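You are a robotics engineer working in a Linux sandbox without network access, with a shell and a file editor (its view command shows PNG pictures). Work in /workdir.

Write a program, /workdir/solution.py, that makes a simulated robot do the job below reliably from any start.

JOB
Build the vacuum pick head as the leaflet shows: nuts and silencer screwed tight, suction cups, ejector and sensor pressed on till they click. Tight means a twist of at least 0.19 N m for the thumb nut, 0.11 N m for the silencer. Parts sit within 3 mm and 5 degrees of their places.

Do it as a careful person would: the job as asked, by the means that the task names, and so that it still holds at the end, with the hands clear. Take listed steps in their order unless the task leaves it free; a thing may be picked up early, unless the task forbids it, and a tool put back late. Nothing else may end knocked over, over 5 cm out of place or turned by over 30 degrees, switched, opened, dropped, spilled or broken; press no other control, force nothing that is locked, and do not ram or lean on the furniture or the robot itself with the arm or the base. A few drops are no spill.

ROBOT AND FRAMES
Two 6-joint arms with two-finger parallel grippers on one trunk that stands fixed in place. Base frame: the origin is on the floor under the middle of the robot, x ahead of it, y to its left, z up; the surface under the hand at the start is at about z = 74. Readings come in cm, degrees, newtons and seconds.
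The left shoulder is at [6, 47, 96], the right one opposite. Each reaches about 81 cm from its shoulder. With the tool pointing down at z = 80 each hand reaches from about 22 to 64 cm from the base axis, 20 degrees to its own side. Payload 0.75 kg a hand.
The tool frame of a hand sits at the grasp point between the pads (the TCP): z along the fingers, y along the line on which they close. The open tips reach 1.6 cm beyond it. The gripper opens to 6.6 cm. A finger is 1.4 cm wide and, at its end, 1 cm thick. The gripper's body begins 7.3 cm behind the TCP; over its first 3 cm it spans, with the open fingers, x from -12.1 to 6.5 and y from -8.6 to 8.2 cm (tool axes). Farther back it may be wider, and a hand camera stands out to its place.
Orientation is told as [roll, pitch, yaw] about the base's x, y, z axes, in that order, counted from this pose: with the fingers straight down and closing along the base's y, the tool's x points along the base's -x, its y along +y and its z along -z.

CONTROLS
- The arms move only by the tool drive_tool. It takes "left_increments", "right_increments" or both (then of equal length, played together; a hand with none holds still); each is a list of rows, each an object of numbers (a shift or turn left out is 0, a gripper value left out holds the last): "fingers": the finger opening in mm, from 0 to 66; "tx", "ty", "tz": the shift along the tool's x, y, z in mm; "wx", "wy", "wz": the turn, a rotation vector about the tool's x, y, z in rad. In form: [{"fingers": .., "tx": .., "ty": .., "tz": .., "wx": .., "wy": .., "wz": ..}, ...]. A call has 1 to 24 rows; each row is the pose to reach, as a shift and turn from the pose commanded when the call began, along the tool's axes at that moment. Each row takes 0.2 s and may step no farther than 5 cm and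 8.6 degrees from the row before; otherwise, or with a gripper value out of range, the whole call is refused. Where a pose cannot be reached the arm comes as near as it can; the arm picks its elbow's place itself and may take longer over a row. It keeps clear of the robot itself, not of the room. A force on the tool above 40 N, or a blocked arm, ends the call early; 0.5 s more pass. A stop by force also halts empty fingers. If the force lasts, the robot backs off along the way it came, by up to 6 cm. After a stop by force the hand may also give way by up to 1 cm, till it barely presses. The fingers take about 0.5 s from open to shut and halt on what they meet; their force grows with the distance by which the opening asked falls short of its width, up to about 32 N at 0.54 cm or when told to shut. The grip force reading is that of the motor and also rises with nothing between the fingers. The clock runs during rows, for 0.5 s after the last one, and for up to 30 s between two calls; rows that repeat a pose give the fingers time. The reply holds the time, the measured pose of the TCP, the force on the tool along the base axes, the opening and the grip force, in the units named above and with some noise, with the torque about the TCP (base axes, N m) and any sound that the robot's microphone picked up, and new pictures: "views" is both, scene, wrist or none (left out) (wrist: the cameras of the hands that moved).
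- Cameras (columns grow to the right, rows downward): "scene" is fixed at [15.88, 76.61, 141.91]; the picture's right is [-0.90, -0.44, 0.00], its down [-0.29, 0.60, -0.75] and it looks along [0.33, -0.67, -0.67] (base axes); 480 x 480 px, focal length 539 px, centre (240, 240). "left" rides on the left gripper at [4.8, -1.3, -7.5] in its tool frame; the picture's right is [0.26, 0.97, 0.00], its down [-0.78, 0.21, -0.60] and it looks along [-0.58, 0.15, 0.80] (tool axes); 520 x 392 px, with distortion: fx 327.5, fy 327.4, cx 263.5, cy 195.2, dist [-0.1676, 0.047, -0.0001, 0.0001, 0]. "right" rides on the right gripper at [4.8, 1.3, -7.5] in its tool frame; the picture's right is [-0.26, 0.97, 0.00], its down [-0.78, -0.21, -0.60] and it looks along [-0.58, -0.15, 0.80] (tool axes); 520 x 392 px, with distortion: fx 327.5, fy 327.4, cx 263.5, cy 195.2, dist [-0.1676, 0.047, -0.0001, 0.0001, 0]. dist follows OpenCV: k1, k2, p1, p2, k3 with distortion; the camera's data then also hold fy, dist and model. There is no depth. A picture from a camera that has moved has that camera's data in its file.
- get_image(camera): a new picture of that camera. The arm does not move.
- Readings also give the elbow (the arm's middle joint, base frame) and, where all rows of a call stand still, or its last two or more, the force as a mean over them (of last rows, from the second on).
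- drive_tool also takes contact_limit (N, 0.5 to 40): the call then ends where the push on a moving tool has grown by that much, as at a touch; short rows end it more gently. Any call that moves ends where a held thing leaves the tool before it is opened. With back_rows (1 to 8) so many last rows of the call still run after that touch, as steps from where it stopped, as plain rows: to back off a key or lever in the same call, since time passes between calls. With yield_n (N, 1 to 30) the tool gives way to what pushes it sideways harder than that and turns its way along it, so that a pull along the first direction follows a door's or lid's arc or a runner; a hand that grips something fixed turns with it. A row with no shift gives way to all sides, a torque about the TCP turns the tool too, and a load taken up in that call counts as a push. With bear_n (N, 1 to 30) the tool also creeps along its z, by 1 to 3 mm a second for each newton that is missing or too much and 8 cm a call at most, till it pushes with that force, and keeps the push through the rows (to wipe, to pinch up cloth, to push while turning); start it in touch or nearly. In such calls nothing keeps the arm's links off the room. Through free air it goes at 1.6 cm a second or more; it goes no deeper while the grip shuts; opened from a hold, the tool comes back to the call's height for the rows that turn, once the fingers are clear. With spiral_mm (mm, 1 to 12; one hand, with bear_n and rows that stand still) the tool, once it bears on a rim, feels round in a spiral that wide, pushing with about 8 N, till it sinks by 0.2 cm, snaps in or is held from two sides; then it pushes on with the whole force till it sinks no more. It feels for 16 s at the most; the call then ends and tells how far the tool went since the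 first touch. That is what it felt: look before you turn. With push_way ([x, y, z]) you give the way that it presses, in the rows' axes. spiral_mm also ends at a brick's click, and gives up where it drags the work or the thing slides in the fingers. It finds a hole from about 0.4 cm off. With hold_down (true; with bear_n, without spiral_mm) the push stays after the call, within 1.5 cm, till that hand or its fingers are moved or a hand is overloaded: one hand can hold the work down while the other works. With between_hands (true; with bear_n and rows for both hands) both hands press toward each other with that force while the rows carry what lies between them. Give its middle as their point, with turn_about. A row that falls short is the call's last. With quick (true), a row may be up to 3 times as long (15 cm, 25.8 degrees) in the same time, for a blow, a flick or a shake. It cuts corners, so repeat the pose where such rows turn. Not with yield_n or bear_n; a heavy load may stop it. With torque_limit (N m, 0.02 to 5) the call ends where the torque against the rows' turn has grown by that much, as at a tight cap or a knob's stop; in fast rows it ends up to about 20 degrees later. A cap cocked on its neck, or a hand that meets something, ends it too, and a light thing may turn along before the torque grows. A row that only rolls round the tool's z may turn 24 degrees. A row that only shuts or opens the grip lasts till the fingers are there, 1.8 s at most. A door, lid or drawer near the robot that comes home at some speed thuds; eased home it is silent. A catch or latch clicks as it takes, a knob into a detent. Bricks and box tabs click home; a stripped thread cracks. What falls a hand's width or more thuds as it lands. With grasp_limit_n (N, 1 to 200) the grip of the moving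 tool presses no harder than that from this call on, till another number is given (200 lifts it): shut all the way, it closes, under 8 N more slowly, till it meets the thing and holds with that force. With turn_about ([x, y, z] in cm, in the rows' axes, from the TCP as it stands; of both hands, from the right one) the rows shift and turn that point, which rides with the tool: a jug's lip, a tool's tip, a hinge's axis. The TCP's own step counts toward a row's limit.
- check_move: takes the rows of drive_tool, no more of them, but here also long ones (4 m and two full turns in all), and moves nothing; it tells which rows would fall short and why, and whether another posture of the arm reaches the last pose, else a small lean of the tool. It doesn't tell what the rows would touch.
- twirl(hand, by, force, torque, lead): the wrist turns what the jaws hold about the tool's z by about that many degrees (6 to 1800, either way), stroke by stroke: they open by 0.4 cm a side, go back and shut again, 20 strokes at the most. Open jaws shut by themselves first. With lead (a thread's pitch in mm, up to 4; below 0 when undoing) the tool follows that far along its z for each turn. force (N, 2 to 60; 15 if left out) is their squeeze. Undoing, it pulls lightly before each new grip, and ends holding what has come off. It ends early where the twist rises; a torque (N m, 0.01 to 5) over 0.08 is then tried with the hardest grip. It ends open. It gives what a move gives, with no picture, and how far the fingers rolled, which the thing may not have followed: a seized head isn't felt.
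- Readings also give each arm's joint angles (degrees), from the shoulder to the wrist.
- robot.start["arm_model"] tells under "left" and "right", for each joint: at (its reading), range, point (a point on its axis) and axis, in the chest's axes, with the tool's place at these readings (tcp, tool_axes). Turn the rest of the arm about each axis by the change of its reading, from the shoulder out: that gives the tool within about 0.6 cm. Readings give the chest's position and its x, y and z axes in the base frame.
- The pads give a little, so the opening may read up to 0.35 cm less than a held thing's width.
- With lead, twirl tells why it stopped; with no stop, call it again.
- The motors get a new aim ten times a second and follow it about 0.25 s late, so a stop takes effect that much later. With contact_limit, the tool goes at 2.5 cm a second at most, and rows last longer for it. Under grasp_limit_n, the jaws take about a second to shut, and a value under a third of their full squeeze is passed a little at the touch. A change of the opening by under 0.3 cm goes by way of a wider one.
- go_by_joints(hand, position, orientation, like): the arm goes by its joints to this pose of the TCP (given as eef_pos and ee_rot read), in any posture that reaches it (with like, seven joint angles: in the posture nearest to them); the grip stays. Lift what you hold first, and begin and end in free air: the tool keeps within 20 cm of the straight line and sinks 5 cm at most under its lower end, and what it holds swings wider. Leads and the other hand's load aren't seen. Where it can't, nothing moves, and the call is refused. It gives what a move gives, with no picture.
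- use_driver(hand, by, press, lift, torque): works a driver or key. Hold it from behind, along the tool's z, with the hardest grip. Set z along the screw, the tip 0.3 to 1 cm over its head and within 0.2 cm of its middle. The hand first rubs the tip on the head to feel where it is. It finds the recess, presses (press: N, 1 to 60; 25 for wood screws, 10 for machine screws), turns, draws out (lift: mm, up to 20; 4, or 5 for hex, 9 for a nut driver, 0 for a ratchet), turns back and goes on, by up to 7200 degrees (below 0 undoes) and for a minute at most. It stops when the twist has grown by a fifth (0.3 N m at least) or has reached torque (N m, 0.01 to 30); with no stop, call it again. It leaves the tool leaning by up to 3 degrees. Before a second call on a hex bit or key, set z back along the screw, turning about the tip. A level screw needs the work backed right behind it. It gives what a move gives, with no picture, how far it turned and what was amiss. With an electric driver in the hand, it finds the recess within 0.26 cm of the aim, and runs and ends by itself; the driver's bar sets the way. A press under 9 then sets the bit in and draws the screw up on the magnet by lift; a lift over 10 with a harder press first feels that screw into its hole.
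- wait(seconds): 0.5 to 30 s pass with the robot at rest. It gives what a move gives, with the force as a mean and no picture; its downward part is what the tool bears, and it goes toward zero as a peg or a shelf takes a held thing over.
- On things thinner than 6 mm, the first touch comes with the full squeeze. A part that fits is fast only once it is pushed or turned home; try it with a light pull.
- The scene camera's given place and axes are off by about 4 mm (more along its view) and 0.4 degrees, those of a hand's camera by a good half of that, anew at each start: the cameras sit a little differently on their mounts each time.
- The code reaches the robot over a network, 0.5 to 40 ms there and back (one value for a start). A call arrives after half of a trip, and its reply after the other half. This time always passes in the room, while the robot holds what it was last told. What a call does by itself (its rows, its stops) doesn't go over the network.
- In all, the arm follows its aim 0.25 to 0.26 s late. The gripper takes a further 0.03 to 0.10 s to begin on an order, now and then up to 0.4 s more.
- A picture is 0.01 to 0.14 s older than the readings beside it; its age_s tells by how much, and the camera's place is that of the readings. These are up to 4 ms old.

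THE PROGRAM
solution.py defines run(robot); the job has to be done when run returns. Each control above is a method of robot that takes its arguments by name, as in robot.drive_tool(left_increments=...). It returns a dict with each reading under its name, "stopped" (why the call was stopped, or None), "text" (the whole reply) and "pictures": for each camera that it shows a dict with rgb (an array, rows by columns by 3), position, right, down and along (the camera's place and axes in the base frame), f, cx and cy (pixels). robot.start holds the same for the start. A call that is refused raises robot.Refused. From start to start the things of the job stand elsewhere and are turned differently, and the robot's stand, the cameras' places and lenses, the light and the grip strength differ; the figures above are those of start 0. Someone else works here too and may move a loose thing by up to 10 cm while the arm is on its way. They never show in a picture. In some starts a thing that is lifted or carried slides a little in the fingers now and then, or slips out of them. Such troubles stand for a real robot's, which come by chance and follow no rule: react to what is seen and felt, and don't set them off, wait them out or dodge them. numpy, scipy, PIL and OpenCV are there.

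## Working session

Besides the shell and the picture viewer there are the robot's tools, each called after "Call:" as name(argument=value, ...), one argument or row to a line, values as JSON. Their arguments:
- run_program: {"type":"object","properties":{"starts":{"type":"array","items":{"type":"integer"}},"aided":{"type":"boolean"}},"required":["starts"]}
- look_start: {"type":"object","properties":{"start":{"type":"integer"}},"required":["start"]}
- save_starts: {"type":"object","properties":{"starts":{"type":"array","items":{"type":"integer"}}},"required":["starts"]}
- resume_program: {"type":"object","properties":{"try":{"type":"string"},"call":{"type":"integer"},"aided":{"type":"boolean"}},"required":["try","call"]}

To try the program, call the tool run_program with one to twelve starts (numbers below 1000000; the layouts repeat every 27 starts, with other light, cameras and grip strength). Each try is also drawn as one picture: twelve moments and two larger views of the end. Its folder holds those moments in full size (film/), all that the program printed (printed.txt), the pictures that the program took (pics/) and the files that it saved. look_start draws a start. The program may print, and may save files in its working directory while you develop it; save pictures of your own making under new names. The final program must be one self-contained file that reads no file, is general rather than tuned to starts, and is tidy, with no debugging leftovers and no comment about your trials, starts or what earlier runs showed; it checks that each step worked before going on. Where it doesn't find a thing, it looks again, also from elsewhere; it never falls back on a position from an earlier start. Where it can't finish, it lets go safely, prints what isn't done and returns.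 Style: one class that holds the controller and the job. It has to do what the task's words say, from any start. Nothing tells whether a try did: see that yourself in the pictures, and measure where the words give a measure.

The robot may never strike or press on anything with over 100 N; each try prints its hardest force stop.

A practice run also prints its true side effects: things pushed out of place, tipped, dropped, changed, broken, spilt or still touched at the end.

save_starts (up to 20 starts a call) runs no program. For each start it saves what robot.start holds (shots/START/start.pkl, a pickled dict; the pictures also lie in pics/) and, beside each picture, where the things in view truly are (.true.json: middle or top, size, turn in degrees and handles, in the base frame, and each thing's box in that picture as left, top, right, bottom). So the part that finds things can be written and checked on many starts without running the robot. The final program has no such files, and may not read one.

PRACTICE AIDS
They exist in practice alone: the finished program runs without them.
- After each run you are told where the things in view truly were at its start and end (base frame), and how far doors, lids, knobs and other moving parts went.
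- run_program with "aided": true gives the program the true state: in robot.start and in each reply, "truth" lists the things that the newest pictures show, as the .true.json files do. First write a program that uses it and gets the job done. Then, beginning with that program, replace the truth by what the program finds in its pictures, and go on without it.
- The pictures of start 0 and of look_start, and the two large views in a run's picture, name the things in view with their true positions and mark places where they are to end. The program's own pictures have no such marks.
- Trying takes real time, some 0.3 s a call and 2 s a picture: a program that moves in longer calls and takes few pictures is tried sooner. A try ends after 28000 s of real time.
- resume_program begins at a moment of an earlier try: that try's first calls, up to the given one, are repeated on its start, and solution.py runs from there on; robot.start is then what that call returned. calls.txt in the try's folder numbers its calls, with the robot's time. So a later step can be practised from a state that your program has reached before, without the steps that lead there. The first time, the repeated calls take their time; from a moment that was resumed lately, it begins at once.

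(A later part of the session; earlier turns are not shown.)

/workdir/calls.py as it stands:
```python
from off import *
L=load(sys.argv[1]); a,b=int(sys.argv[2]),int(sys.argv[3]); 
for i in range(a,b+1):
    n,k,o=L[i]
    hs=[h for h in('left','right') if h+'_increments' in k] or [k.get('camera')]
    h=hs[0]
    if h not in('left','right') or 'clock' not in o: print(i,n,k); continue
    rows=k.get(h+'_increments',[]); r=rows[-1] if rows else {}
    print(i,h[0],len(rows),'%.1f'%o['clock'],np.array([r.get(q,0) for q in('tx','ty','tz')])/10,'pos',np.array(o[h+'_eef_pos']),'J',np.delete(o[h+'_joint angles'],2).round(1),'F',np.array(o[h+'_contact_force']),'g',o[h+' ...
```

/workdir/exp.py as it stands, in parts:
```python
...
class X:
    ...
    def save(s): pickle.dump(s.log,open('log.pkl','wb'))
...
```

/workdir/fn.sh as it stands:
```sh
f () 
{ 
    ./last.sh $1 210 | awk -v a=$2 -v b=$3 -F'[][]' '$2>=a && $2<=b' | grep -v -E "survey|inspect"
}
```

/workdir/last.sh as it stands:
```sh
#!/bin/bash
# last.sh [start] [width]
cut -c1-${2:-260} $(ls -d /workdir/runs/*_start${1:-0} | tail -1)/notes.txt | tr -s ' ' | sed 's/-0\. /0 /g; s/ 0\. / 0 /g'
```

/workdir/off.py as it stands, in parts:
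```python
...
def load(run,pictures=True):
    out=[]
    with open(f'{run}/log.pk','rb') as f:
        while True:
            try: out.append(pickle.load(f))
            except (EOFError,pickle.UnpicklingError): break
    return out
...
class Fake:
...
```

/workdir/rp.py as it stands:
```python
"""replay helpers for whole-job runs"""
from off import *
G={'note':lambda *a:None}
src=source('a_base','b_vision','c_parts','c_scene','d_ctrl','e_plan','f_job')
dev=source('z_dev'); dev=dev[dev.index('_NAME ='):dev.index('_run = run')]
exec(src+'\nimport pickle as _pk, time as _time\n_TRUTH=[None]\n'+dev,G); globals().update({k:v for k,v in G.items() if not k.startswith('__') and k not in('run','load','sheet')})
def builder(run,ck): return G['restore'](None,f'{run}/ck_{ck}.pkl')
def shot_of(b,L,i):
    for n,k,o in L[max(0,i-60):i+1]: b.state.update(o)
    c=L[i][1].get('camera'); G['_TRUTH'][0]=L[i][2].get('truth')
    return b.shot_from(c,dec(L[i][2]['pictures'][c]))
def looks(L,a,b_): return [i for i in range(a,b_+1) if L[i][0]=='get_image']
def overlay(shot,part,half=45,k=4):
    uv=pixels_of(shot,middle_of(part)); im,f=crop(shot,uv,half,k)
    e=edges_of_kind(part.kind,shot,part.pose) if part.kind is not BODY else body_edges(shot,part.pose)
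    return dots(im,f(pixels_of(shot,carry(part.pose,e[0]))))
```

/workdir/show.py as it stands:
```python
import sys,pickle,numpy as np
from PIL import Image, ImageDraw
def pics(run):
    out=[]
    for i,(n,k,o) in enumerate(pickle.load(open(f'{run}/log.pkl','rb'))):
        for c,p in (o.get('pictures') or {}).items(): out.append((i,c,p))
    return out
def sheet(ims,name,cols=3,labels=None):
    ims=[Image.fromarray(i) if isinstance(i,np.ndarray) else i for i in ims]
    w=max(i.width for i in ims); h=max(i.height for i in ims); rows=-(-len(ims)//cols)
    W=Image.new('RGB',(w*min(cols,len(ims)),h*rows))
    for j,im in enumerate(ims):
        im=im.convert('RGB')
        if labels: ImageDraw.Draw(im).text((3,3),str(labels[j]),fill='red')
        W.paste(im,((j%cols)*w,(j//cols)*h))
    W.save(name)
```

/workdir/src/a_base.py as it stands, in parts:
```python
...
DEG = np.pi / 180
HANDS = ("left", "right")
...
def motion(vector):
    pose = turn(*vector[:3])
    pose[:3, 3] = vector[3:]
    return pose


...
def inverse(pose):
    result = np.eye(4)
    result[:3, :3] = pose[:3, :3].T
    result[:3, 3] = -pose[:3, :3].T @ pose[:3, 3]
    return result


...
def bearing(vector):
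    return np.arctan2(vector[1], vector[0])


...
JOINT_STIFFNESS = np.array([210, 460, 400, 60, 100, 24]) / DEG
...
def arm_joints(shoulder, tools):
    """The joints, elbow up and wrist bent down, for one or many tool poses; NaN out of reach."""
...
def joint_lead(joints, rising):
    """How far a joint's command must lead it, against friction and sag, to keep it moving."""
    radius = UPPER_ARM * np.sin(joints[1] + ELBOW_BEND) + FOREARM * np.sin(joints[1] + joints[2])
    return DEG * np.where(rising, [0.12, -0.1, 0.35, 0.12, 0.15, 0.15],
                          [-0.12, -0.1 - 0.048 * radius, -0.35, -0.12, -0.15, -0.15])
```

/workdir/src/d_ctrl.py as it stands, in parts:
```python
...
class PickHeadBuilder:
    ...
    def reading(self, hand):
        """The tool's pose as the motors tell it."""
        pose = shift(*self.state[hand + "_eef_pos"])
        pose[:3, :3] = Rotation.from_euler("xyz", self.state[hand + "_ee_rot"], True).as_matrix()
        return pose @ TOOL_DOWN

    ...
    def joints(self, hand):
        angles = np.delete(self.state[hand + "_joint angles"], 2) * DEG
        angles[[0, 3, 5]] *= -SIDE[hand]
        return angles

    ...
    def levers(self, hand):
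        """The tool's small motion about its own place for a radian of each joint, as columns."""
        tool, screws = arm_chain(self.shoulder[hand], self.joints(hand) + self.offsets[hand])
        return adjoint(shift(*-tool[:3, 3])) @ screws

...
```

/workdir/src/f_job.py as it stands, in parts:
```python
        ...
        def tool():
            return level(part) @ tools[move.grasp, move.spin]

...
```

```bash
cd /workdir && python3 calls.py runs/027_start2 311 322 t | cut -c1-260; python3 calls.py runs/027_start25 284 293 t| cut -c1-260;  python3 calls.py runs/027_start5 0 0 | cut -c1-100; . ./fn.sh; f 5 0 2000 | grep -E "stroke|tighten|sits nut" | head -24
```

```text
311 l 3 509.3 [-0.07 -0.24  2.63] pos [31.7  14.4  82.02] J [ 51.8  26.4 101.2  -0.1  55.2  -6.3] F [ 0.9 -0.5  2.6] g 2.4  left joints allow a turn about the tool's z of: [170.0, -180.0]
312 l 2 510.2 [-0.05  0.    0.68] pos [31.72 14.31 81.32] J [ 51.9  27.3 101.2  -0.1  54.2  -6.2] F [ 0.5 -1.3  3.1] g 2.4  left joints allow a turn about the tool's z of: [170.0, -180.0]
313 l 4 511.6 [0.28 0.13 0.81] pos [31.64 14.38 80.62] J [ 51.9  28.1 101.4  -0.1  53.5  -5.7] F [ 0.9 -2.   2.3] g 2.36  left joints allow a turn about the tool's z of: [170.0, -180.0]
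314 l 1 512.3 [-0.51 -0.11 -0.65] pos [31.62 14.38 80.73] J [ 51.9  28.2 101.1  -0.1  54.2  -5.7] F [-3.8  4.9 -0.4] g 2.36  left joints allow a turn about the tool's z of: [170.0, -180.0]
315 l 8 514.5 [0. 0. 0.] pos [31.63 14.27 80.73] J [  52.    28.2  101.    -0.1   53.9 -149.5] F [-0.5  1.6  1.5] g 2.42  left joints allow a turn about the tool's z of: [20.0, -320.0]
316 l 1 515.2 [ 0.03  0.1  -0.11] pos [31.63 14.27 80.72] J [  52.    28.2  101.    -0.1   53.9 -149.4] F [-1.4  4.   0.3] g 2.42  left joints allow a turn about the tool's z of: [20.0, -320.0]
317 l 2 516.3 [0. 0. 0.] pos [31.56 14.22 80.73] J [  52.    28.2  101.     0.1   53.9 -149.3] F [-1.3  2.7  2. ] g 3.33  left joints allow a turn about the tool's z of: [20.0, -320.0]
318 l 3 517.5 [-0.22 -0.13  1.69] pos [31.54 14.2  79.54] J [  52.1   29.7  101.1    0.1   52.5 -149.3] F [-0.6  1.6  2.4] g 3.33  left joints allow a turn about the tool's z of: [20.0, -320.0]
319 l 16 521.2 [-0. -0. -0.] pos [30.98 13.66 79.33] J [ 52.8  29.9 101.2   0.9  51.9 149.4] F [-1.2 -5.3  2.1] g 3.27  left joints allow a turn about the tool's z of: [320.0, -20.0]
320 l 2 523.9 [0. 0. 0.] pos [31.46 14.25 79.3 ] J [ 52.1  30.  101.2   0.3  52.3 149.9] F [-1.3  0.8  1.6] g 0.0  left joints allow a turn about the tool's z of: [320.0, -20.0]
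321 l 1 524.7 [ 0.28  0.01 -0.29] pos [31.36 14.22 79.31] J [ 52.1  30.  101.2   0.5  52.4 149.9] F [-2.4  3.7  1.2] g 0.0  left joints allow a turn about the tool's z of: [320.0, -20.0]
322 l 2 525.6 [0. 0. 0.] pos [31.4  14.23 79.31] J [ 52.1  30.  101.2   0.3  52.4 150.1] F [-0.5  2.2  0.5] g 1.51  left joints allow a turn about the tool's z of: [320.0, -20.0]
284 r 4 447.4 [ 0.3  -0.23  0.91] pos [32.61 -7.76 80.46] J [55.5 35.3 88.4  1.  55.7 -6.8] F [2.4 3.8 6.1] g 2.43  right joints allow a turn about the tool's z of: [180.0, -160.0]
285 r 1 448.1 [-0.51 -0.01 -0.62] pos [32.61 -7.76 80.46] J [55.5 35.4 88.2  1.  55.9 -6.8] F [-4.3 -6.  -1.4] g 2.43  right joints allow a turn about the tool's z of: [180.0, -160.0]
286 r 8 450.2 [0. 0. 0.] pos [32.62 -7.7  80.46] J [ 55.5  35.4  88.1   1.   55.8 149.7] F [-0.6 -1.8 -0.7] g 2.51  right joints allow a turn about the tool's z of: [20.0, -320.0]
287 r 1 451.0 [ 0.06  0.   -0.  ] pos [32.62 -7.7  80.46] J [ 55.5  35.4  88.1   1.   55.8 149.8] F [-1.4 -1.9 -1.5] g 2.51  right joints allow a turn about the tool's z of: [20.0, -320.0]
288 r 2 451.9 [0. 0. 0.] pos [32.59 -7.73 80.48] J [ 55.5  35.4  88.1   1.1  56.  149.8] F [0.8 0.9 1.2] g 3.3  right joints allow a turn about the tool's z of: [20.0, -320.0]
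289 r 3 453.1 [-0.37 -0.18  1.54] pos [32.54 -7.81 79.49] J [ 55.5  36.5  88.2   1.1  55.2 149.8] F [-0.5 -1.6  2.1] g 3.3  right joints allow a turn about the tool's z of: [20.0, -320.0]
290 r 16 456.8 [-0. -0. -0.] pos [33.28 -8.39 79.28] J [  54.5   36.6   88.6    0.6   54.6 -149.8] F [ 3.2 -3.7  1. ] g 3.28  right joints allow a turn about the tool's z of: [320.0, -20.0]
291 r 2 459.3 [0. 0. 0.] pos [32.6  -8.01 79.23] J [  55.4   36.6   88.6    0.9   54.7 -150.1] F [0.1 0.1 2. ] g 0.0  right joints allow a turn about the tool's z of: [320.0, -20.0]
292 r 1 460.1 [ 0.25  0.03 -0.37] pos [32.62 -7.96 79.23] J [  55.4   36.6   88.6    0.9   54.5 -150.1] F [1.  1.6 1.5] g 0.0  right joints allow a turn about the tool's z of: [320.0, -20.0]
293 r 2 461.2 [0. 0. 0.] pos [32.61 -8.01 79.1 ] J [  55.4   36.6   88.9    0.9   54.1 -150.2] F [2.7 2.3 0. ] g 1.5  right joints allow a turn about the tool's z of: [320.0, -20.0]
0 start {}
[246] stroke 160 True -0.04
[250] stroke 459 False 0.03
[253] stroke 758 False 0.04
[256] stroke 1057 False 0.03
[259] stroke 1356 False 0.12
[262] stroke 1655 False 0.0
[265] stroke 1955 False 0.02
[268] stroke 2237 True -0.15
[277] tighten -30 0.3 0.02 
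[282] sits nut [ 0.02 -0.01 -0.05] [0.91 0.94 0.51] 94 true [-12.35 -2.82 4.4 ] tilt 0 yaw 41
[332] stroke 388 True -0.12
[336] stroke 687 False 0.03
[339] stroke 986 False 0.09
[342] stroke 1286 False -0.02
[345] stroke 1584 False 0.05
[348] stroke 1883 False -0.03
[351] stroke 2183 False 0.0
[354] stroke 2372 True -0.13
[371] tighten -6 0.34 0.02 
[376] sits nut [ 0.02 -0.01 -0.02] [0.94 0.95 0.43] 95 true [12.4 -2.9 4.4] tilt 0 yaw 128
[438] stroke 450 False 0.03
[441] stroke 749 False 0.07
[444] stroke 1049 False 0.07
[447] stroke 1186 True -0.08
```

```bash
cd /workdir && cat > cc.py <<'E'
"""cc.py RUN ck a b : corrected tool pose per call, in body axes"""
from rp import *
run=sys.argv[1]; b=builder(run,sys.argv[2]); L=load(run); a,e=int(sys.argv[3]),int(sys.argv[4])
for i,(n,k,o) in enumerate(L[:e+1]):
    b.state.update(o)
    if i<a: continue
    hs=[h for h in('left','right') if h+'_increments' in k]
    if not hs:
        tr=[t for t in o.get('truth',[]) if t['name'] in sys.argv[5:]]
        print(i,n,k.get('camera'),[(np.round(t['centre'],2).tolist(),t['tilt'],t['yaw']) for t in tr]); continue
    h=hs[0]; T=inverse(b.body)@b.tool(h)
    print(i,h[0],len(k[h+'_increments']),T[:3,3],'tilt %.1f'%np.degrees(np.arccos(-T[2,2])),'yaw %.0f'%np.degrees(bearing(T[:3,1])),'j6 %.0f'%np.degrees(b.joints(h)[5]),'g',o[h+'_finger_gap'],'tz',o[h+'_ft_torque'][2],'F',o[h+'_contact_force'],(o['stopped'] or '')[:30])
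E
python3 cc.py runs/027_start2 4 310 326 "thumb nut" "pick head body"; python3 cc.py runs/027_start5 4 238 256
```

```text
310 get_image left [([40.5, 5.0, 76.4], 0, -57.0), ([31.5, 13.8, 83.2], 0, 116.0), ([44.1, -34.6, 74.7], 0, 117.0)]
311 l 3 [-12.57  -2.77   8.02] tilt 0.1 yaw 90 j6 6 g 2.4 tz -0.03 F [0.9, -0.5, 2.6] 
312 l 2 [-12.48  -2.8    7.32] tilt 0.0 yaw 90 j6 6 g 2.4 tz 0.0 F [0.5, -1.3, 3.1] 
313 l 4 [-12.59  -2.83   6.62] tilt 0.4 yaw 90 j6 6 g 2.36 tz -0.01 F [0.9, -2.0, 2.3] 
314 l 1 [-12.6   -2.85   6.72] tilt 0.8 yaw 90 j6 6 g 2.36 tz -0.04 F [-3.8, 4.9, -0.4] 
315 l 8 [-12.5   -2.9    6.73] tilt 0.5 yaw -54 j6 150 g 2.42 tz 0.0 F [-0.5, 1.6, 1.5] 
316 l 1 [-12.5   -2.9    6.72] tilt 0.5 yaw -53 j6 149 g 2.42 tz -0.07 F [-1.4, 4.0, 0.3] 
317 l 2 [-12.49  -2.98   6.73] tilt 0.5 yaw -53 j6 149 g 3.33 tz -0.03 F [-1.3, 2.7, 2.0] 
318 l 3 [-12.49  -3.01   5.54] tilt 0.8 yaw -53 j6 149 g 3.33 tz -0.03 F [-0.6, 1.6, 2.4] 
319 l 16 [-12.33  -3.77   5.34] tilt 0.9 yaw -115 j6 -149 g 3.27 tz -0.1 F [-1.2, -5.3, 2.1] 
320 l 2 [-12.57  -3.05   5.3 ] tilt 1.0 yaw -114 j6 -150 g 0.0 tz 0.0 F [-1.3, 0.8, 1.6] 
321 l 1 [-12.6   -3.15   5.31] tilt 1.1 yaw -114 j6 -150 g 0.0 tz -0.01 F [-2.4, 3.7, 1.2] 
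322 l 2 [-12.59  -3.11   5.31] tilt 1.0 yaw -114 j6 -150 g 1.51 tz 0.05 F [-0.5, 2.2, 0.5] 
323 l 5 [-12.55  -3.12  10.08] tilt 1.5 yaw -114 j6 -150 g 1.51 tz 0.02 F [0.2, -1.0, -4.1] 
324 l 17 [-38.76   8.67  29.75] tilt 9.6 yaw 128 j6 7 g 6.59 tz -0.02 F [6.5, -0.8, 1.7] 
325 get_image left [([41.8, 6.1, 76.4], 0, -63.0), ([33.7, 15.9, 79.0], 0, -25.0), ([44.1, -34.6, 74.7], 0, 117.0)]
326 l 7 [-21.75  -1.91  30.1 ] tilt 10.0 yaw 128 j6 -26 g 6.59 tz -0.04 F [-4.5, 4.8, -3.2] 
238 r 4 [-12.48  -2.74   6.46] tilt 0.1 yaw 60 j6 -0 g 2.47 tz 0.02 F [-0.8, -0.8, 2.7] 
239 r 1 [-12.47  -2.75   6.45] tilt 0.1 yaw 60 j6 -0 g 2.47 tz 0.0 F [3.4, 4.9, 7.8] 
240 r 8 [-12.41  -2.72   6.41] tilt 0.2 yaw -90 j6 150 g 2.52 tz 0.02 F [1.0, 3.9, 3.4] 
241 r 1 [-12.4   -2.72   6.41] tilt 0.2 yaw -90 j6 150 g 2.49 tz -0.02 F [0.9, 2.3, 3.9] 
242 r 2 [-12.42  -2.74   6.41] tilt 0.1 yaw -90 j6 150 g 3.32 tz 0.0 F [-0.1, -0.2, 0.3] 
243 r 3 [-12.42  -2.71   5.49] tilt 0.3 yaw -90 j6 150 g 3.32 tz -0.02 F [-2.3, -2.6, 1.6] 
244 r 16 [-12.46  -2.76   5.38] tilt 0.3 yaw -151 j6 -150 g 3.32 tz -0.07 F [2.1, 2.7, 5.8] 
245 r 2 [-12.42  -2.73   5.4 ] tilt 0.3 yaw -151 j6 -150 g 2.5 tz -0.03 F [1.5, 1.3, 3.2] 
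246 r 14 [-12.45  -2.76   5.38] tilt 0.3 yaw -160 j6 -140 g 2.5 tz -0.04 F [-0.1, -0.3, 0.2] stopped in row 3 (right hand):
247 r 1 [-12.46  -2.74   5.39] tilt 0.3 yaw -160 j6 -140 g 2.5 tz 0.02 F [-2.7, -3.9, -5.9] 
248 r 4 [-12.42  -2.75   5.42] tilt 0.4 yaw -150 j6 -151 g 3.29 tz -0.01 F [2.1, 2.6, -2.6] 
249 r 2 [-12.44  -2.75   5.43] tilt 0.3 yaw -150 j6 -151 g 2.4 tz -0.03 F [2.8, 5.8, 0.8] 
250 r 14 [-12.43  -2.62   5.4 ] tilt 0.2 yaw -89 j6 149 g 2.4 tz 0.03 F [1.4, 2.8, 0.1] 
251 r 16 [-12.45  -2.69   5.46] tilt 0.2 yaw -150 j6 -150 g 3.28 tz -0.01 F [0.7, 0.8, -0.9] 
252 r 2 [-12.43  -2.77   5.46] tilt 0.4 yaw -150 j6 -150 g 2.45 tz -0.02 F [2.4, 4.3, 0.3] 
253 r 14 [-12.24  -2.66   5.46] tilt 0.6 yaw -89 j6 149 g 2.39 tz 0.04 F [2.9, 6.3, -0.6] 
254 r 16 [-12.41  -2.68   5.49] tilt 0.4 yaw -150 j6 -150 g 3.3 tz 0.01 F [-0.6, -0.8, -1.3] 
255 r 2 [-12.5   -2.73   5.51] tilt 0.2 yaw -150 j6 -150 g 2.47 tz -0.05 F [3.5, 4.6, 1.6] 
256 r 14 [-12.32  -2.67   5.5 ] tilt 0.6 yaw -89 j6 149 g 2.39 tz 0.03 F [1.3, 2.9, 0.8] 
```

```bash
cd /workdir && . ./fn.sh; f 2 545 660 | cut -c1-170; python3 cc.py runs/027_start2 5 578 592 "thumb nut" "pick head body"|cut -c1-170; echo; f 20 660 720 | cut -c1-170
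```

```text
[546] stroke 1041 False 0.07
[549] stroke 1339 False 0.07
[552] stroke 1637 False 0.07
[555] stroke 1935 False -0.02
[558] stroke 2233 False 0.05
[561] stroke 2531 False 0.01
[564] shut 2.43 2.5
[576] tighten -9 0.05 0.04 
[579] stroke 2608 True -0.05
[583] shut 2.05 2.5
[586] STOP drive_tool stopped in row 1 (right hand): the held thing left the tool; the commanded pose is now the measured one
[613] tighten 45 0.15 0.06 
[615] SETBACK the fingers did not close on the part as they should
[644] body [ 0.88 -0.54 0.3 ] 18 0.14
[648] body [ 2.96 -0.38 0.3 ] 28 0.06
[652] body [-3.48 -0.49 0.07] 61 0.13
[652] SETBACK the body is not to be seen
578 r 2 [13.05 -2.09  6.02] tilt 0.6 yaw -8 j6 -152 g 2.49 tz 0.04 F [5.1, 4.3, 3.4] 
579 r 14 [14.16 -1.93  5.9 ] tilt 1.0 yaw -88 j6 -72 g 1.77 tz -0.05 F [-2.0, -6.1, -0.3] stopped in row 5 (right hand):
580 r 1 [14.41 -1.84  5.94] tilt 1.0 yaw -88 j6 -73 g 1.09 tz -0.06 F [-2.3, -5.4, -3.8] 
581 r 4 [13.99 -2.03  6.  ] tilt 0.9 yaw -110 j6 -51 g 3.28 tz 0.02 F [-3.1, -3.8, -0.8] 
582 r 2 [13.94 -1.98  6.03] tilt 0.9 yaw -115 j6 -46 g 3.31 tz 0.06 F [-2.0, -2.0, -1.4] 
583 r 2 [13.8  -2.11  6.05] tilt 0.7 yaw -115 j6 -46 g 2.05 tz 0.04 F [-5.6, -6.1, 0.1] 
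584 r 2 [13.81 -2.14  6.04] tilt 0.8 yaw -117 j6 -43 g 2.04 tz 0.21 F [1.6, 1.4, 2.7] 
585 r 2 [14.17 -2.04  6.  ] tilt 0.9 yaw -121 j6 -40 g 0.02 tz 0.0 F [6.0, 2.8, -0.8] 
586 r 2 [14.2 -2.   6. ] tilt 1.0 yaw -121 j6 -40 g 0.02 tz -0.04 F [0.0, -0.9, -0.5] stopped in row 1 (right hand):
587 r 2 [14.24 -1.99  6.01] tilt 1.1 yaw -127 j6 -34 g 0.02 tz 0.05 F [1.9, 1.1, 0.3] 
588 r 2 [14.23 -2.01  6.  ] tilt 1.1 yaw -130 j6 -30 g 0.02 tz 0.05 F [6.1, 4.0, 0.6] 
589 r 2 [14.23 -2.01  6.  ] tilt 1.1 yaw -133 j6 -28 g 0.02 tz 0.0 F [-3.4, -3.2, -0.2] 
590 r 2 [14.23 -2.01  6.01] tilt 1.1 yaw -136 j6 -24 g 0.02 tz -0.03 F [-2.3, -2.2, 0.1] 
591 r 2 [14.26 -2.07  5.88] tilt 1.1 yaw -139 j6 -21 g 0.02 tz 0.02 F [6.3, 4.6, 0.0] 
592 r 2 [14.22 -2.08  5.87] tilt 0.9 yaw -142 j6 -19 g 0.02 tz 0.0 F [-0.4, -0.1, 0.1] 

[660] peck nut [-0.13 0.02 0.6 ] -0.06 [ 0.03 -0.03 -0.54] TRUE [ 0.13 0 -0.56] True
[668] stroke 159 True 0.04
[672] stroke 258 True -0.05
[676] STOP drive_tool stopped in row 9 (left hand): the held thing left the tool; the commanded pose is now the measured one
[676] stroke 414 True 0.0
[679] SETBACK the fingers did not close on the part as they should
[707] body [-1.42 -0.17 -0.29] 451 0.87
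[710] sight nut [-0.37 0.18 0 ] 0.1 48 0.48
[715] sight nut [-0.09 0.08 -0.08] 0.0 36 0.36
[715] at grasp [-0.05 0.08 0.05] true-est [-5.16 -2.01 -3.48] tilt 0/0
[716] shut 0.55 2.5
[716] SETBACK the fingers did not close on the part as they should
```

```bash
cd /workdir && . ./fn.sh; f 2 520 544 | cut -c1-170; python3 cc.py runs/027_start2 5 528 578 "thumb nut" "pick head body"|cut -c1-120 | awk 'NR<14 || /14 \[/'; echo;  python3 cc.py runs/027_start20 5 652 680 "thumb nut" "pick head body"|cut -c1-150
```

```text
[522] load -2.32 [-0.01 0 -0.02] 80 76 0.99 H [-0.07 0 2.1 ] true-est [-0.48 0.23 0.04] tilt 1/0
[522] body [0.16 0.3 0.13] 60 1.0
[528] peck nut [-0.06 -0.02 0.29] 0.08 [-0.04 -0.08 -0.38] TRUE [-0.04 -0.15 -0.35] True
[536] stroke 148 True -0.19
[540] stroke 446 False 0.07
[543] stroke 744 False 0.05
528 r 3 [12.78 -2.76  6.51] tilt 0.3 yaw -165 j6 6 g 2.37 tz 0.0 F [7.3, 8.0, -0.1] 
529 r 1 [12.75 -2.66  6.68] tilt 0.1 yaw -165 j6 5 g 2.37 tz -0.01 F [-9.5, -9.4, -0.6] 
530 r 8 [12.71 -2.49  6.81] tilt 0.2 yaw 51 j6 150 g 2.43 tz 0.0 F [4.1, 4.4, 2.2] 
531 r 1 [12.73 -2.51  6.81] tilt 0.1 yaw 51 j6 150 g 2.43 tz -0.02 F [-5.5, -5.5, -0.5] 
532 r 2 [12.67 -2.33  6.99] tilt 0.4 yaw 51 j6 150 g 3.29 tz 0.01 F [-5.5, -6.4, 0.1] 
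533 r 3 [12.77 -2.14  5.52] tilt 0.7 yaw 51 j6 149 g 3.29 tz -0.02 F [-1.4, -0.3, 1.6] 
534 r 16 [12.43 -2.43  5.31] tilt 0.2 yaw -10 j6 -150 g 3.31 tz -0.05 F [2.4, 4.8, 4.6] 
535 r 2 [12.8  -2.34  5.28] tilt 0.1 yaw -10 j6 -150 g 2.49 tz -0.02 F [3.7, 3.8, 7.7] 
536 r 14 [12.87 -2.24  5.3 ] tilt 0.2 yaw -14 j6 -146 g 2.45 tz -0.19 F [0.2, -0.6, 0.1] stopped in row 2 (right hand):
537 r 1 [12.85 -2.22  5.31] tilt 0.3 yaw -13 j6 -148 g 2.42 tz -0.03 F [1.7, 2.1, -1.3] 
538 r 4 [12.82 -2.24  5.33] tilt 0.3 yaw -8 j6 -152 g 3.32 tz 0.0 F [5.1, 5.0, -1.8] 
539 r 2 [12.8  -2.27  5.34] tilt 0.4 yaw -8 j6 -152 g 2.48 tz 0.02 F [6.3, 7.0, 0.3] 
540 r 14 [12.41 -2.43  5.38] tilt 0.4 yaw 53 j6 148 g 2.4 tz 0.07 F [-1.2, 0.5, 0.0] 
543 r 14 [12.76 -2.35  5.44] tilt 0.2 yaw 52 j6 148 g 2.39 tz 0.05 F [-0.3, -0.3, -0.4] 
546 r 14 [12.58 -2.4   5.59] tilt 0.2 yaw 52 j6 148 g 2.4 tz 0.07 F [-0.7, 0.4, 0.8] 
549 r 14 [12.64 -2.27  5.63] tilt 0.5 yaw 52 j6 148 g 2.47 tz 0.07 F [0.2, 1.4, -0.3] 
552 r 14 [12.74 -2.39  5.52] tilt 0.2 yaw 52 j6 148 g 2.39 tz 0.07 F [-3.0, -1.6, 0.0] 
555 r 14 [12.68 -2.27  5.59] tilt 0.5 yaw 52 j6 148 g 2.39 tz -0.02 F [4.0, 3.8, -0.3] 
558 r 14 [12.6  -2.11  5.78] tilt 0.8 yaw 52 j6 148 g 2.35 tz 0.05 F [-3.1, -3.7, 1.0] 
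561 r 14 [12.71 -2.28  5.69] tilt 0.5 yaw 52 j6 148 g 2.42 tz 0.01 F [-0.2, 1.3, -0.1] 

652 l 8 [12.57 -2.63 10.86] tilt 0.6 yaw -45 j6 0 g 2.45 tz -0.02 F [-5.8, 4.7, 1.0] 
653 get_image left [([45.0, -4.3, 76.4], 0, 93.0), ([47.2, 8.4, 83.5], 0, 8.0), ([48.4, -16.6, 78.4], 0, -171.0)]
654 l 3 [12.43 -2.48  7.61] tilt 0.1 yaw -45 j6 0 g 2.45 tz 0.0 F [-0.1, 0.3, 2.9] 
655 l 2 [12.56 -2.56  6.94] tilt 0.4 yaw -45 j6 0 g 2.45 tz -0.04 F [-6.2, 5.6, 1.2] 
656 l 3 [12.28 -2.92  7.33] tilt 0.7 yaw -45 j6 0 g 2.45 tz 0.01 F [-1.6, 0.8, -3.4] 
657 l 1 [12.24 -2.89  7.47] tilt 0.7 yaw -45 j6 0 g 2.45 tz -0.04 F [11.1, -10.6, -2.0] 
658 l 1 [12.43 -2.55  7.49] tilt 0.4 yaw -45 j6 0 g 2.45 tz -0.01 F [3.2, -3.1, -3.9] 
659 l 6 [12.41 -2.91  6.83] tilt 0.4 yaw -44 j6 0 g 2.45 tz -0.01 F [-5.0, 3.1, 5.2] 
660 l 3 [12.38 -2.71  6.35] tilt 0.3 yaw -45 j6 0 g 2.45 tz 0.01 F [-7.1, 4.8, 6.3] 
661 l 2 [12.31 -2.79  6.4 ] tilt 0.4 yaw -45 j6 0 g 2.45 tz 0.03 F [-12.2, 10.8, 0.3] 
662 l 8 [12.26 -2.97  6.59] tilt 0.2 yaw 166 j6 150 g 2.46 tz 0.01 F [-3.6, 2.3, 0.5] 
663 l 1 [11.93 -3.29  7.27] tilt 0.8 yaw 166 j6 150 g 2.46 tz 0.0 F [-10.2, 9.7, 0.3] 
664 l 2 [11.9  -3.31  7.22] tilt 0.9 yaw 166 j6 150 g 3.3 tz 0.01 F [6.5, -5.5, 0.4] 
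665 l 4 [11.74 -3.42  5.71] tilt 0.8 yaw 166 j6 150 g 3.3 tz 0.02 F [-6.7, 6.3, 2.3] 
666 l 16 [11.73 -3.61  5.54] tilt 1.0 yaw 105 j6 -150 g 3.3 tz -0.01 F [2.8, -1.8, 2.3] 
667 l 2 [11.72 -3.5   5.36] tilt 1.0 yaw 106 j6 -150 g 2.6 tz -0.02 F [7.1, -8.1, 6.1] 
668 l 14 [11.73 -3.6   5.36] tilt 1.3 yaw 97 j6 -141 g 2.51 tz 0.04 F [8.1, -7.2, 0.2] stopped in row 2 (left hand): 
669 l 1 [11.68 -3.49  5.4 ] tilt 1.2 yaw 99 j6 -143 g 2.41 tz 0.03 F [-3.0, 2.9, -2.1] 
670 l 4 [11.72 -3.54  5.38] tilt 1.3 yaw 108 j6 -152 g 3.27 tz -0.06 F [5.7, -5.7, -2.2] 
671 l 2 [11.67 -3.6   5.41] tilt 1.4 yaw 108 j6 -152 g 2.48 tz -0.03 F [8.1, -8.4, -0.4] 
672 l 14 [11.42 -3.12  5.41] tilt 1.2 yaw 7 j6 -52 g 2.42 tz -0.05 F [4.4, -3.9, 0.2] stopped in row 7 (left hand): 
673 l 1 [11.39 -3.09  5.48] tilt 1.1 yaw 8 j6 -52 g 2.41 tz -0.01 F [-6.4, 6.4, -4.1] 
674 l 8 [11.4  -3.06  5.36] tilt 1.2 yaw 106 j6 -150 g 3.33 tz 0.02 F [10.1, -10.0, -1.2] 
675 l 2 [11.38 -2.98  5.39] tilt 1.2 yaw 106 j6 -151 g 2.67 tz 0.02 F [1.5, -2.1, 0.1] 
676 l 14 [12.01 -3.56  5.42] tilt 0.9 yaw -50 j6 6 g 0.54 tz 0.0 F [4.2, -0.5, -0.5] stopped in row 9 (left hand): 
677 l 1 [12.04 -3.53  5.44] tilt 0.8 yaw -50 j6 6 g 0.53 tz -0.02 F [13.3, -8.1, 0.4] 
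678 l 10 [11.76 -3.17  5.43] tilt 0.9 yaw 105 j6 -150 g 3.37 tz -0.03 F [-0.4, 1.9, -1.9] 
679 l 2 [11.79 -3.35  5.54] tilt 1.1 yaw 106 j6 -150 g 0.55 tz -0.04 F [9.5, -8.3, 2.5] 
680 l 1 [11.79 -3.35  5.55] tilt 1.1 yaw 106 j6 -150 g 0.55 tz 0.01 F [1.6, 1.9, -3.3] 
```

```bash
cd /workdir && cat > lag.py <<'E'
"""true command (integrated) minus reading in joint space"""
from rp import *
def lags(run):
    L=load(run); b=G['PickHeadBuilder'](Fake(L[0][2])); out=[]
    aim=dict(b.aim)
    for i,(n,k,o) in enumerate(L):
        prev={h:arm_joints(b.shoulder[h],b.reading(h)) for h in HANDS}
        b.state.update(o)
        for h in HANDS:
            r=k.get(h+'_increments')
            if not r: continue
            r=r[-1]
            if o['stopped']: aim[h]=b.reading(h)
            else: aim[h]=aim[h]@motion(np.array([r[q] for q in('wx','wy','wz','tx','ty','tz')])/[1,1,1,10,10,10])
            j=arm_joints(b.shoulder[h],b.reading(h))
            out.append((i,h,(arm_joints(b.shoulder[h],aim[h])-j)/DEG,(j-prev[h])/DEG,j/DEG,bool(o['stopped']),len(k[h+'_increments'])))
    return out
if __name__=='__main__':
    for i,h,lag,mv,j,st,n in lags(sys.argv[1]):
        if int(sys.argv[2])<=i<=int(sys.argv[3]): print(i,h[0],n,'lag',lag,'moved',mv,'J',j.round(0),st)
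E
python3 lag.py runs/027_start20 640 667
```

```text
641 r 18 lag [ 2.27 -2.66  2.06 -0.91  0.79  4.02] moved [ -66.63  -63.58   58.64   -0.37   11.53 -107.22] J [  0. -20. 122.  -0.  78.  -4.] False
642 l 17 lag [-0.41 -0.88  0.17  0.4   0.09 -0.16] moved [-60.67  69.37 -58.8    0.02  -9.96  -0.88] J [-60.  48.  64.   1.  70.   0.] False
644 l 3 lag [-0.37 -0.87  0.94  0.4  -0.36 -0.05] moved [-0.28  1.88  0.89  0.01 -2.87 -0.11] J [-61.  50.  65.   1.  67.   0.] False
645 l 3 lag [-0.34 -0.47  0.37  0.17 -0.14  0.01] moved [-0.04  1.51  0.72  0.23 -2.74 -0.07] J [-61.  51.  66.   1.  64.   0.] False
646 l 1 lag [-0.34 -0.7   0.3   0.29 -0.21  0.13] moved [-0.06  0.23  0.08 -0.11 -0.3  -0.12] J [-61.  52.  66.   1.  64.   0.] False
647 l 1 lag [-0.16 -0.72  0.33  0.28 -0.3   0.03] moved [ 0.1   0.02 -0.03  0.   -0.29  0.1 ] J [-61.  52.  66.   1.  64.   0.] False
649 l 2 lag [-0.16 -0.9   0.62  0.28 -0.51  0.02] moved [ 0.    0.18 -0.29 -0.    0.22  0.01] J [-61.  52.  66.   1.  64.   0.] False
651 l 5 lag [-0.26 -3.33  0.24  0.18 -0.24 -0.06] moved [ 0.07 -3.29 -0.94  0.08  4.23  0.09] J [-61.  49.  65.   1.  68.   0.] False
652 l 8 lag [-0.24  0.46 -1.28  0.27  0.38 -0.16] moved [ 17.45   2.46 -15.13  -0.46  12.37   0.21] J [-43.  51.  49.   0.  80.   0.] False
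654 l 3 lag [-0.3   0.11 -0.65  0.44  0.08 -0.06] moved [-0.32  2.79  0.96  0.31 -3.05 -0.31] J [-43.  54.  50.   1.  77.   0.] False
655 l 2 lag [-0.09 -0.19 -0.63  0.43 -0.31 -0.  ] moved [ 0.15  0.69 -0.03  0.   -0.35 -0.06] J [-43.  54.  50.   1.  77.   0.] False
656 l 3 lag [-0.17 -3.16  0.1   0.43 -0.28 -0.06] moved [ 0.07 -0.1  -0.56 -0.   -0.43  0.06] J [-43.  54.  50.   1.  77.   0.] False
657 l 1 lag [-0.38 -3.07  0.21  0.43  0.56 -0.02] moved [-0.05 -0.09 -0.11 -0.    0.19 -0.05] J [-43.  54.  50.   1.  77.   0.] False
658 l 1 lag [-0.26 -2.99  0.09  0.33  0.24  0.03] moved [-0.14 -0.08  0.12  0.1   0.96 -0.05] J [-43.  54.  50.   1.  78.   0.] False
659 l 6 lag [-0.21 -0.12  0.37  0.28 -0.16 -0.01] moved [ 0.31  0.55  0.23 -0.2  -1.48  0.04] J [-43.  55.  50.   1.  76.   0.] False
660 l 3 lag [-0.12 -0.18  0.79  0.48 -0.23 -0.07] moved [-0.09  0.56 -0.14 -0.2   0.08  0.06] J [-43.  55.  50.   0.  76.   0.] False
661 l 2 lag [-0.16 -1.53  0.13  0.31 -0.56  0.08] moved [ 0.01  0.46 -1.   -0.    0.74  0.02] J [-43.  56.  49.   0.  77.   0.] False
662 l 8 lag [-0.23 -1.59  0.62  0.27 -0.71  0.19] moved [  0.07   0.05  -0.48   0.05   0.15 149.77] J [-43.  56.  48.   0.  77. 150.] False
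663 l 1 lag [-0.15 -1.09  0.48  0.31 -0.35  0.1 ] moved [-0.    0.03 -1.38  0.    0.55 -0.  ] J [-43.  56.  47.   0.  78. 150.] False
664 l 2 lag [-0.15 -1.09  0.38  0.35 -0.11 -0.01] moved [ 0.   -0.    0.11 -0.04 -0.24  0.11] J [-43.  56.  47.   0.  78. 150.] False
665 l 4 lag [-0.1  -0.92  0.85  0.31 -0.91  0.05] moved [-0.05  1.86 -0.71  0.04 -1.02 -0.06] J [-43.  58.  46.   0.  77. 150.] False
666 l 16 lag [-0.26 -1.27  1.2   0.43 -0.69 -0.44] moved [   0.16    0.34   -0.35   -0.12   -0.23 -299.41] J [ -43.   58.   46.    0.   76. -149.] False
667 l 2 lag [-0.18 -1.18  0.68  0.43 -0.25 -0.06] moved [-0.08 -0.09  0.52 -0.   -0.44 -0.38] J [ -43.   58.   47.    0.   76. -150.] False
```

```bash
cd /workdir && cat > tau.py <<'E'
from lag import *
run=sys.argv[1]; L=load(run); b=G['PickHeadBuilder'](Fake(L[0][2])); D={i:x for i,*x in lags(run)}
for i,(n,k,o) in enumerate(L[:int(sys.argv[3])+1]):
    b.state.update(o)
    if i<int(sys.argv[2]) or i not in D: continue
    h,lag,mv,j,st,n=D[i]; W=np.r_[np.array(o[h+'_ft_torque'])*100,o[h+'_contact_force']]
    tau=-b.levers(h).T@W/JOINT_STIFFNESS/DEG
    print(i,h[0],n,'lag',lag[[0,1,2,4]],'tau',tau[[0,1,2,4]],'moved',mv[[0,1,2,4]],'J',(b.joints(h)/DEG)[[1,2]],j[[1,2]], 'ST'*st)
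E
python3 tau.py runs/027_start20 648 667; grep -n -i "left\b" runs/027_start20/calls.txt | sed -n 1,2p | cut -c1-200; python3 - <<'E'
from off import *
L=load('runs/027_start20')
for i in (661,663): print(L[i][1]); print(L[i][2]['text'][:900])
E
```

```text
649 l 2 lag [-0.16 -0.9   0.62 -0.51] tau [ 0.36 -0.17 -0.69 -1.84] moved [ 0.    0.18 -0.29  0.22] J [51.9 65.3] [51.8 65.5] 
651 l 5 lag [-0.26 -3.33  0.24 -0.24] tau [ 0.04 -0.5  -0.29  0.16] moved [ 0.07 -3.29 -0.94  4.23] J [48.6 64.5] [48.51 64.56] 
652 l 8 lag [-0.24  0.46 -1.28  0.38] tau [ 0.15 -0.07 -0.41 -1.56] moved [ 17.45   2.46 -15.13  12.37] J [51.1 49.2] [50.96 49.43] 
654 l 3 lag [-0.3   0.11 -0.65  0.08] tau [-0.04  0.3   0.14 -0.27] moved [-0.32  2.79  0.96 -3.05] J [53.9 50.3] [53.76 50.39] 
655 l 2 lag [-0.09 -0.19 -0.63 -0.31] tau [ 0.06 -0.17 -0.54 -1.87] moved [ 0.15  0.69 -0.03 -0.35] J [54.6 50.2] [54.44 50.36] 
656 l 3 lag [-0.17 -3.16  0.1  -0.28] tau [ 0.13 -0.45 -0.34 -0.23] moved [ 0.07 -0.1  -0.56 -0.43] J [54.6 49.4] [54.34 49.8 ] 
657 l 1 lag [-0.38 -3.07  0.21  0.56] tau [0.06 0.27 0.94 3.23] moved [-0.05 -0.09 -0.11  0.19] J [54.4 49.5] [54.25 49.69] 
658 l 1 lag [-0.26 -2.99  0.09  0.24] tau [ 0.02 -0.28  0.09  1.17] moved [-0.14 -0.08  0.12  0.96] J [54.3 49.6] [54.17 49.81] 
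659 l 6 lag [-0.21 -0.12  0.37 -0.16] tau [ 0.31  0.47 -0.   -1.09] moved [ 0.31  0.55  0.23 -1.48] J [54.9 49.7] [54.72 50.04] 
660 l 3 lag [-0.12 -0.18  0.79 -0.23] tau [ 0.36  0.48 -0.14 -1.72] moved [-0.09  0.56 -0.14  0.08] J [55.4 49.8] [55.28 49.9 ] 
661 l 2 lag [-0.16 -1.53  0.13 -0.56] tau [ 0.1  -0.48 -1.05 -3.07] moved [ 0.01  0.46 -1.    0.74] J [55.9 48.7] [55.73 48.9 ] 
662 l 8 lag [-0.23 -1.59  0.62 -0.71] tau [ 0.2  -0.1  -0.28 -0.94] moved [ 0.07  0.05 -0.48  0.15] J [55.9 48.3] [55.79 48.42] 
663 l 1 lag [-0.15 -1.09  0.48 -0.35] tau [-0.04 -0.37 -0.86 -2.59] moved [-0.    0.03 -1.38  0.55] J [55.9 46.9] [55.82 47.03] 
664 l 2 lag [-0.15 -1.09  0.38 -0.11] tau [-0.11  0.28  0.55  1.51] moved [ 0.   -0.    0.11 -0.24] J [55.9 47.1] [55.81 47.14] 
665 l 4 lag [-0.1  -0.92  0.85 -0.91] tau [-0.02 -0.09 -0.51 -2.05] moved [-0.05  1.86 -0.71 -1.02] J [57.8 46.3] [57.68 46.43] 
666 l 16 lag [-0.26 -1.27  1.2  -0.69] tau [-0.16  0.35  0.33  0.42] moved [ 0.16  0.34 -0.35 -0.23] J [58.1 46. ] [58.02 46.08] 
667 l 2 lag [-0.18 -1.18  0.68 -0.25] tau [0.31 1.07 1.09 1.77] moved [-0.08 -0.09  0.52 -0.44] J [58.1 46.4] [57.93 46.61] 
{'left_increments': [{'wx': 0.001313626034957004, 'wy': -0.01864385345476883, 'wz': 0.0009750660696288274, 'tx': -4.222888477693623, 'ty': -0.2816073268895991, 'tz': -8.680547962620437}, {'wx': 0.0026148347046451065, 'wy': -0.037289535937689786, 'wz': 0.0019856553381084633, 'tx': -8.282364612464477, 'ty': -0.5647508883586028, 'tz': -17.455689409893864}]}
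clock: 979.1
left_eef_pos: [47.38, 8.37, 80.37]
left_ee_rot: [0.4, 1.7, -43.4]
left_contact_force: [-12.2, 10.8, 0.3]
left_ft_torque: [-0.12, -0.14, 0.03]
left_finger_gap: 2.45
left_finger_force: 22.5
left_joint angles: [43.2, 55.9, 0.0, 48.7, -0.4, 77.1, -0.2]
left_elbow: [26.43, 27.74, 107.76]
right_eef_pos: [30.23, -47.06, 99.95]
right_ee_rot: [-0.2, 0.5, 3.9]
right_contact_force: [2.9, 0.0, -0.6]
right_ft_torque: [-0.05, -0.07, -0.02]
right_finger_gap: 6.56
right_finger_force: 0.1
right_joint angles: [0.0, -20.5, 0.0, 122.6, -0.2, 78.5, -3.8]
right_elbow: [1.37, -47.02, 126.29]
left joints allow a turn about the tool's z of: [170.0, -170.0]
chest position: [0.0, -0.01, 95.99]
chest axes: [[1.0, 0.0, 0.0], [0.0, 1.0, 0.0], [0.0, 0.0, 1.0]]
{'left_increments': [{'wx': -5.7186522647322194e-05, 'wy': 0.001700575640107457, 'wz': -0.0030061972085702313, 'tx': 2.7533393753358837, 'ty': 0.43660604062452535, 'tz': -2.495085781766022}]}
clock: 982.0
left_eef_pos: [47.89, 8.01, 81.23]
left_ee_rot: [-0.7, -0.3, 166.9]
left_contact_force: [-10.2, 9.7, 0.3]
left_ft_torque: [-0.17, -0.14, 0.0]
left_finger_gap: 2.46
left_finger_force: 8.2
left_joint angles: [43.1, 55.9, 0.0, 46.9, -0.5, 77.7, -150.0]
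left_elbow: [26.64, 27.9, 107.61]
right_eef_pos: [30.23, -47.04, 99.96]
right_ee_rot: [-0.2, 0.5, 3.9]
right_contact_force: [2.2, -0.2, -0.8]
right_ft_torque: [0.03, -0.04, -0.03]
right_finger_gap: 6.56
right_finger_force: 0.1
right_joint angles: [0.0, -20.6, 0.0, 122.6, -0.2, 78.5, -3.8]
right_elbow: [0.94, -47.36, 126.26]
left joints allow a turn about the tool's z of: [20.0, -320.0]
chest position: [0.0, -0.01, 95.99]
chest axes: [[1.0, 0.0, 0.0], [0.0, 1.0, 0.0], [0.0, 0.0, 1.0]]
```

```bash
cd /workdir && python3 - <<'E'
from lag import *
D=lags('runs/027_start20')
for i,h,lag,mv,j,st,n in D:
    if h=='left' and (st or abs(mv[2])>8) and i<670 and (i<30 or i>520): print(i,n,'lag',lag,'moved',mv.round(0),'J',j.round(0),'ST'*st)
print([i for i,h,lag,mv,j,st,n in D if st and h=='left'])
E
python3 calls.py runs/027_start20 654 660 t | cut -c1-220
```

```text
2 12 lag [ 0.67 -1.02 -0.12  0.4  -0.12  0.62] moved [ 52. -41.  52.  -0. -11.  52.] J [ -1. -22. 124.  -0.  78.  -0.] 
23 17 lag [-0.32 -0.55  0.86 -0.   -0.79  0.07] moved [-41.  71. -77.  -6.   6.  69.] J [-41.  49.  47.  -6.  84.  69.] 
25 20 lag [ 0.17 -2.82  0.82 -0.13 -0.66 -0.5 ] moved [  14.  -16.   25.  -31.  -16. -119.] J [-27.  33.  72. -38.  69. -50.] 
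26 13 lag [ 0.13 -2.38  0.48 -0.18 -0.52 -0.46] moved [  9. -11.  15. -19.  -9. -72.] J [ -18.   22.   87.  -57.   59. -121.] 
642 17 lag [-0.41 -0.88  0.17  0.4   0.09 -0.16] moved [-61.  69. -59.   0. -10.  -1.] J [-60.  48.  64.   1.  70.   0.] 
652 8 lag [-0.24  0.46 -1.28  0.27  0.38 -0.16] moved [ 17.   2. -15.  -0.  12.   0.] J [-43.  51.  49.   0.  80.   0.] 
668 14 lag [0. 0. 0. 0. 0. 0.] moved [ 0. -0.  0. -0. -0.  9.] J [ -43.   58.   47.    0.   76. -141.] ST
[668, 672, 676]
654 l 3 971.7 [ 0.06 -0.25  3.23] pos [47.07  8.47 81.58] J [43.4 53.9 50.3 -0.7 77.4 -0.1] F [-0.1  0.3  2.9] g 2.45  left joints allow a turn about the tool's z of: [170.0, -170.0]
655 l 2 972.6 [-0.17  0.34  0.38] pos [47.14  8.6  80.92] J [43.3 54.6 50.2 -0.7 77.  -0.1] F [-6.2  5.6  1.2] g 2.45  left joints allow a turn about the tool's z of: [170.0, -170.0]
656 l 3 973.7 [-0.73  0.04 -2.98] pos [47.51  8.34 81.3 ] J [43.2 54.6 49.4 -0.7 76.8 -0.1] F [-1.6  0.8 -3.4] g 2.45  left joints allow a turn about the tool's z of: [170.0, -170.0]
657 l 1 974.4 [ 0.36 -0.25 -0.01] pos [47.48  8.3  81.44] J [43.3 54.4 49.5 -0.7 76.8 -0.1] F [ 11.1 -10.6  -2. ] g 2.45  left joints allow a turn about the tool's z of: [170.0, -170.0]
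658 l 1 975.1 [ 0.22 -0.02 -0.  ] pos [47.14  8.48 81.47] J [43.4 54.3 49.6 -0.8 77.8 -0.1] F [ 3.2 -3.1 -3.9] g 2.45  left joints allow a turn about the tool's z of: [170.0, -170.0]
659 l 6 976.8 [0.45 0.18 3.64] pos [47.49  8.47 80.8 ] J [43.1 54.9 49.7 -0.6 76.4 -0.1] F [-5.   3.1  5.2] g 2.45  left joints allow a turn about the tool's z of: [170.0, -170.0]
660 l 3 978.1 [ 0.26 -0.01  0.64] pos [47.3   8.43 80.32] J [43.2 55.4 49.8 -0.4 76.3 -0.2] F [-7.1  4.8  6.3] g 2.45  left joints allow a turn about the tool's z of: [170.0, -170.0]
```

```bash
cd /workdir && cat > t23.py <<'E'
from lag import *
rows=[]
for run in sorted(glob.glob('runs/027_start*')):
    D=lags(run); prev={}; L={}
    for i,h,lag,mv,j,st,n in D:
        if h in prev and not st and not prev[h][1]:
            dc=lag-prev[h][0]+mv
            lead=joint_lead(j*DEG,mv>0)/DEG
            est=L[h]+dc-mv
            moved=np.abs(mv)>.2
            rows.append(np.r_[int(run.split('start')[1]),i,h=='left',n,j,dc,mv,np.where(moved,est-lead,np.nan),L[h]])
            L[h]=np.where(moved,lead,est)
        else: L[h]=np.full(6,np.nan)
        prev[h]=(lag,st)
np.save('tmp/lagrows.npy',np.array(rows))
E
python3 t23.py; python3 - <<'E'
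import numpy as np
np.set_printoptions(precision=2,suppress=True,linewidth=200)
R=np.load('/workdir/tmp/lagrows.npy'); j=R[:,4:10]; dc=R[:,10:16]; mv=R[:,16:22]; res=R[:,22:28]
small=(np.abs(dc[:,:5]).max(1)<6)&(np.abs(dc[:,5])<10)
for lo,hi in((28,50),(50,60),(60,75),(75,95),(95,130)):
    m=small&np.isfinite(res[:,2])&(j[:,2]>lo)&(j[:,2]<=hi)
    X=np.c_[dc[m,1],dc[m,2],dc[m,4],np.sign(mv[m,2]),np.ones(m.sum())]; y=res[m,2]; w=np.ones(len(y))
    for _ in range(10):
        c=np.linalg.lstsq(X*w[:,None],y*w,rcond=None)[0]; r=y-X@c; w=1/np.sqrt(1+(r/.3)**2)
    print(lo,hi,m.sum(),'mad',np.median(np.abs(y)).round(2),'p90',np.percentile(np.abs(y),90).round(2),'coef',c,'mad after',np.median(np.abs(r)).round(2),np.percentile(np.abs(r),90).round(2))
E
```

```text
28 50 411 mad 0.46 p90 1.17 coef [-0.    0.14 -0.08 -0.5   0.04] mad after 0.36 0.97
50 60 300 mad 0.33 p90 0.8 coef [-0.03  0.09 -0.11 -0.37  0.04] mad after 0.23 0.68
60 75 340 mad 0.26 p90 0.77 coef [-0.01  0.14 -0.03 -0.27  0.07] mad after 0.22 0.69
75 95 171 mad 0.23 p90 0.52 coef [-0.05 -0.01 -0.09 -0.2   0.03] mad after 0.17 0.49
95 130 215 mad 0.16 p90 0.4 coef [-0.01  0.03 -0.04 -0.14  0.01] mad after 0.14 0.42
```

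```bash
cd /workdir && python3 - <<'E'
from lag import *
# integrated lag minus model lead, elbow, in radial mm, for runs before first stop
for s in (5,17,11):
    D=lags(f'runs/027_start{s}')
    for hand in HANDS:
        out=[]
        for i,h,lag,mv,j,st,n in D:
            if h!=hand: continue
            if st: break
            if abs(mv[2])>3: out.append((i,(lag[2]-.35*np.sign(mv[2]))*DEG*303*np.sin((j[2]-11.3)*DEG/2),j[2],j[0],lag[0]-.12*np.sign(mv[0])))
        out=np.array(out)
        if len(out)>20:
            X=np.c_[np.cos(out[:,3]*DEG),np.sin(out[:,3]*DEG),np.ones(len(out)),out[:,2]/50]; r=out[:,1]-X@np.linalg.lstsq(X,out[:,1],rcond=None)[0]
            print(s,hand,len(out),'sd',r.std().round(2),'ac1',np.corrcoef(r[1:],r[:-1])[0,1].round(2)); print('  ',' '.join('%.1f'%x for x in out[::2,1]))
E
```

```text
5 left 25 sd 0.83 ac1 0.03
   0.3 -0.1 -0.7 -1.5 0.4 -2.1 0.2 -0.8 -1.1 1.2 -0.5 -1.3 0.3
5 right 40 sd 0.67 ac1 0.22
   -0.4 2.0 0.4 0.6 1.1 -1.1 -1.0 0.3 -1.1 -0.4 0.1 0.4 -1.0 0.5 1.0 1.0 0.1 0.3 1.1 0.4
17 left 45 sd 0.73 ac1 0.1
   -1.9 0.8 -0.8 0.1 -0.3 0.4 -2.1 -0.0 -1.4 -0.1 -1.1 0.5 0.7 -0.3 0.2 -0.3 -0.8 -0.3 -0.3 -1.1 0.5 -1.3 -0.4
17 right 34 sd 0.58 ac1 0.23
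   0.7 -0.8 0.5 -1.0 1.2 0.6 -0.2 -1.0 0.5 -0.1 -0.7 0.3 1.0 0.6 0.7 -0.4 -0.9
11 left 40 sd 0.84 ac1 0.07
   -1.6 0.3 -0.3 0.6 -0.1 -1.9 -0.5 1.1 0.2 -1.3 0.2 -0.8 -0.2 0.8 1.0 0.3 0.1 0.1 -0.1 0.1
11 right 35 sd 0.96 ac1 -0.27
   2.1 -1.6 -1.4 -0.5 -1.7 1.2 -1.3 0.3 1.2 -0.7 0.3 1.3 0.7 -0.3 0.5 1.3 0.2 -2.4
```

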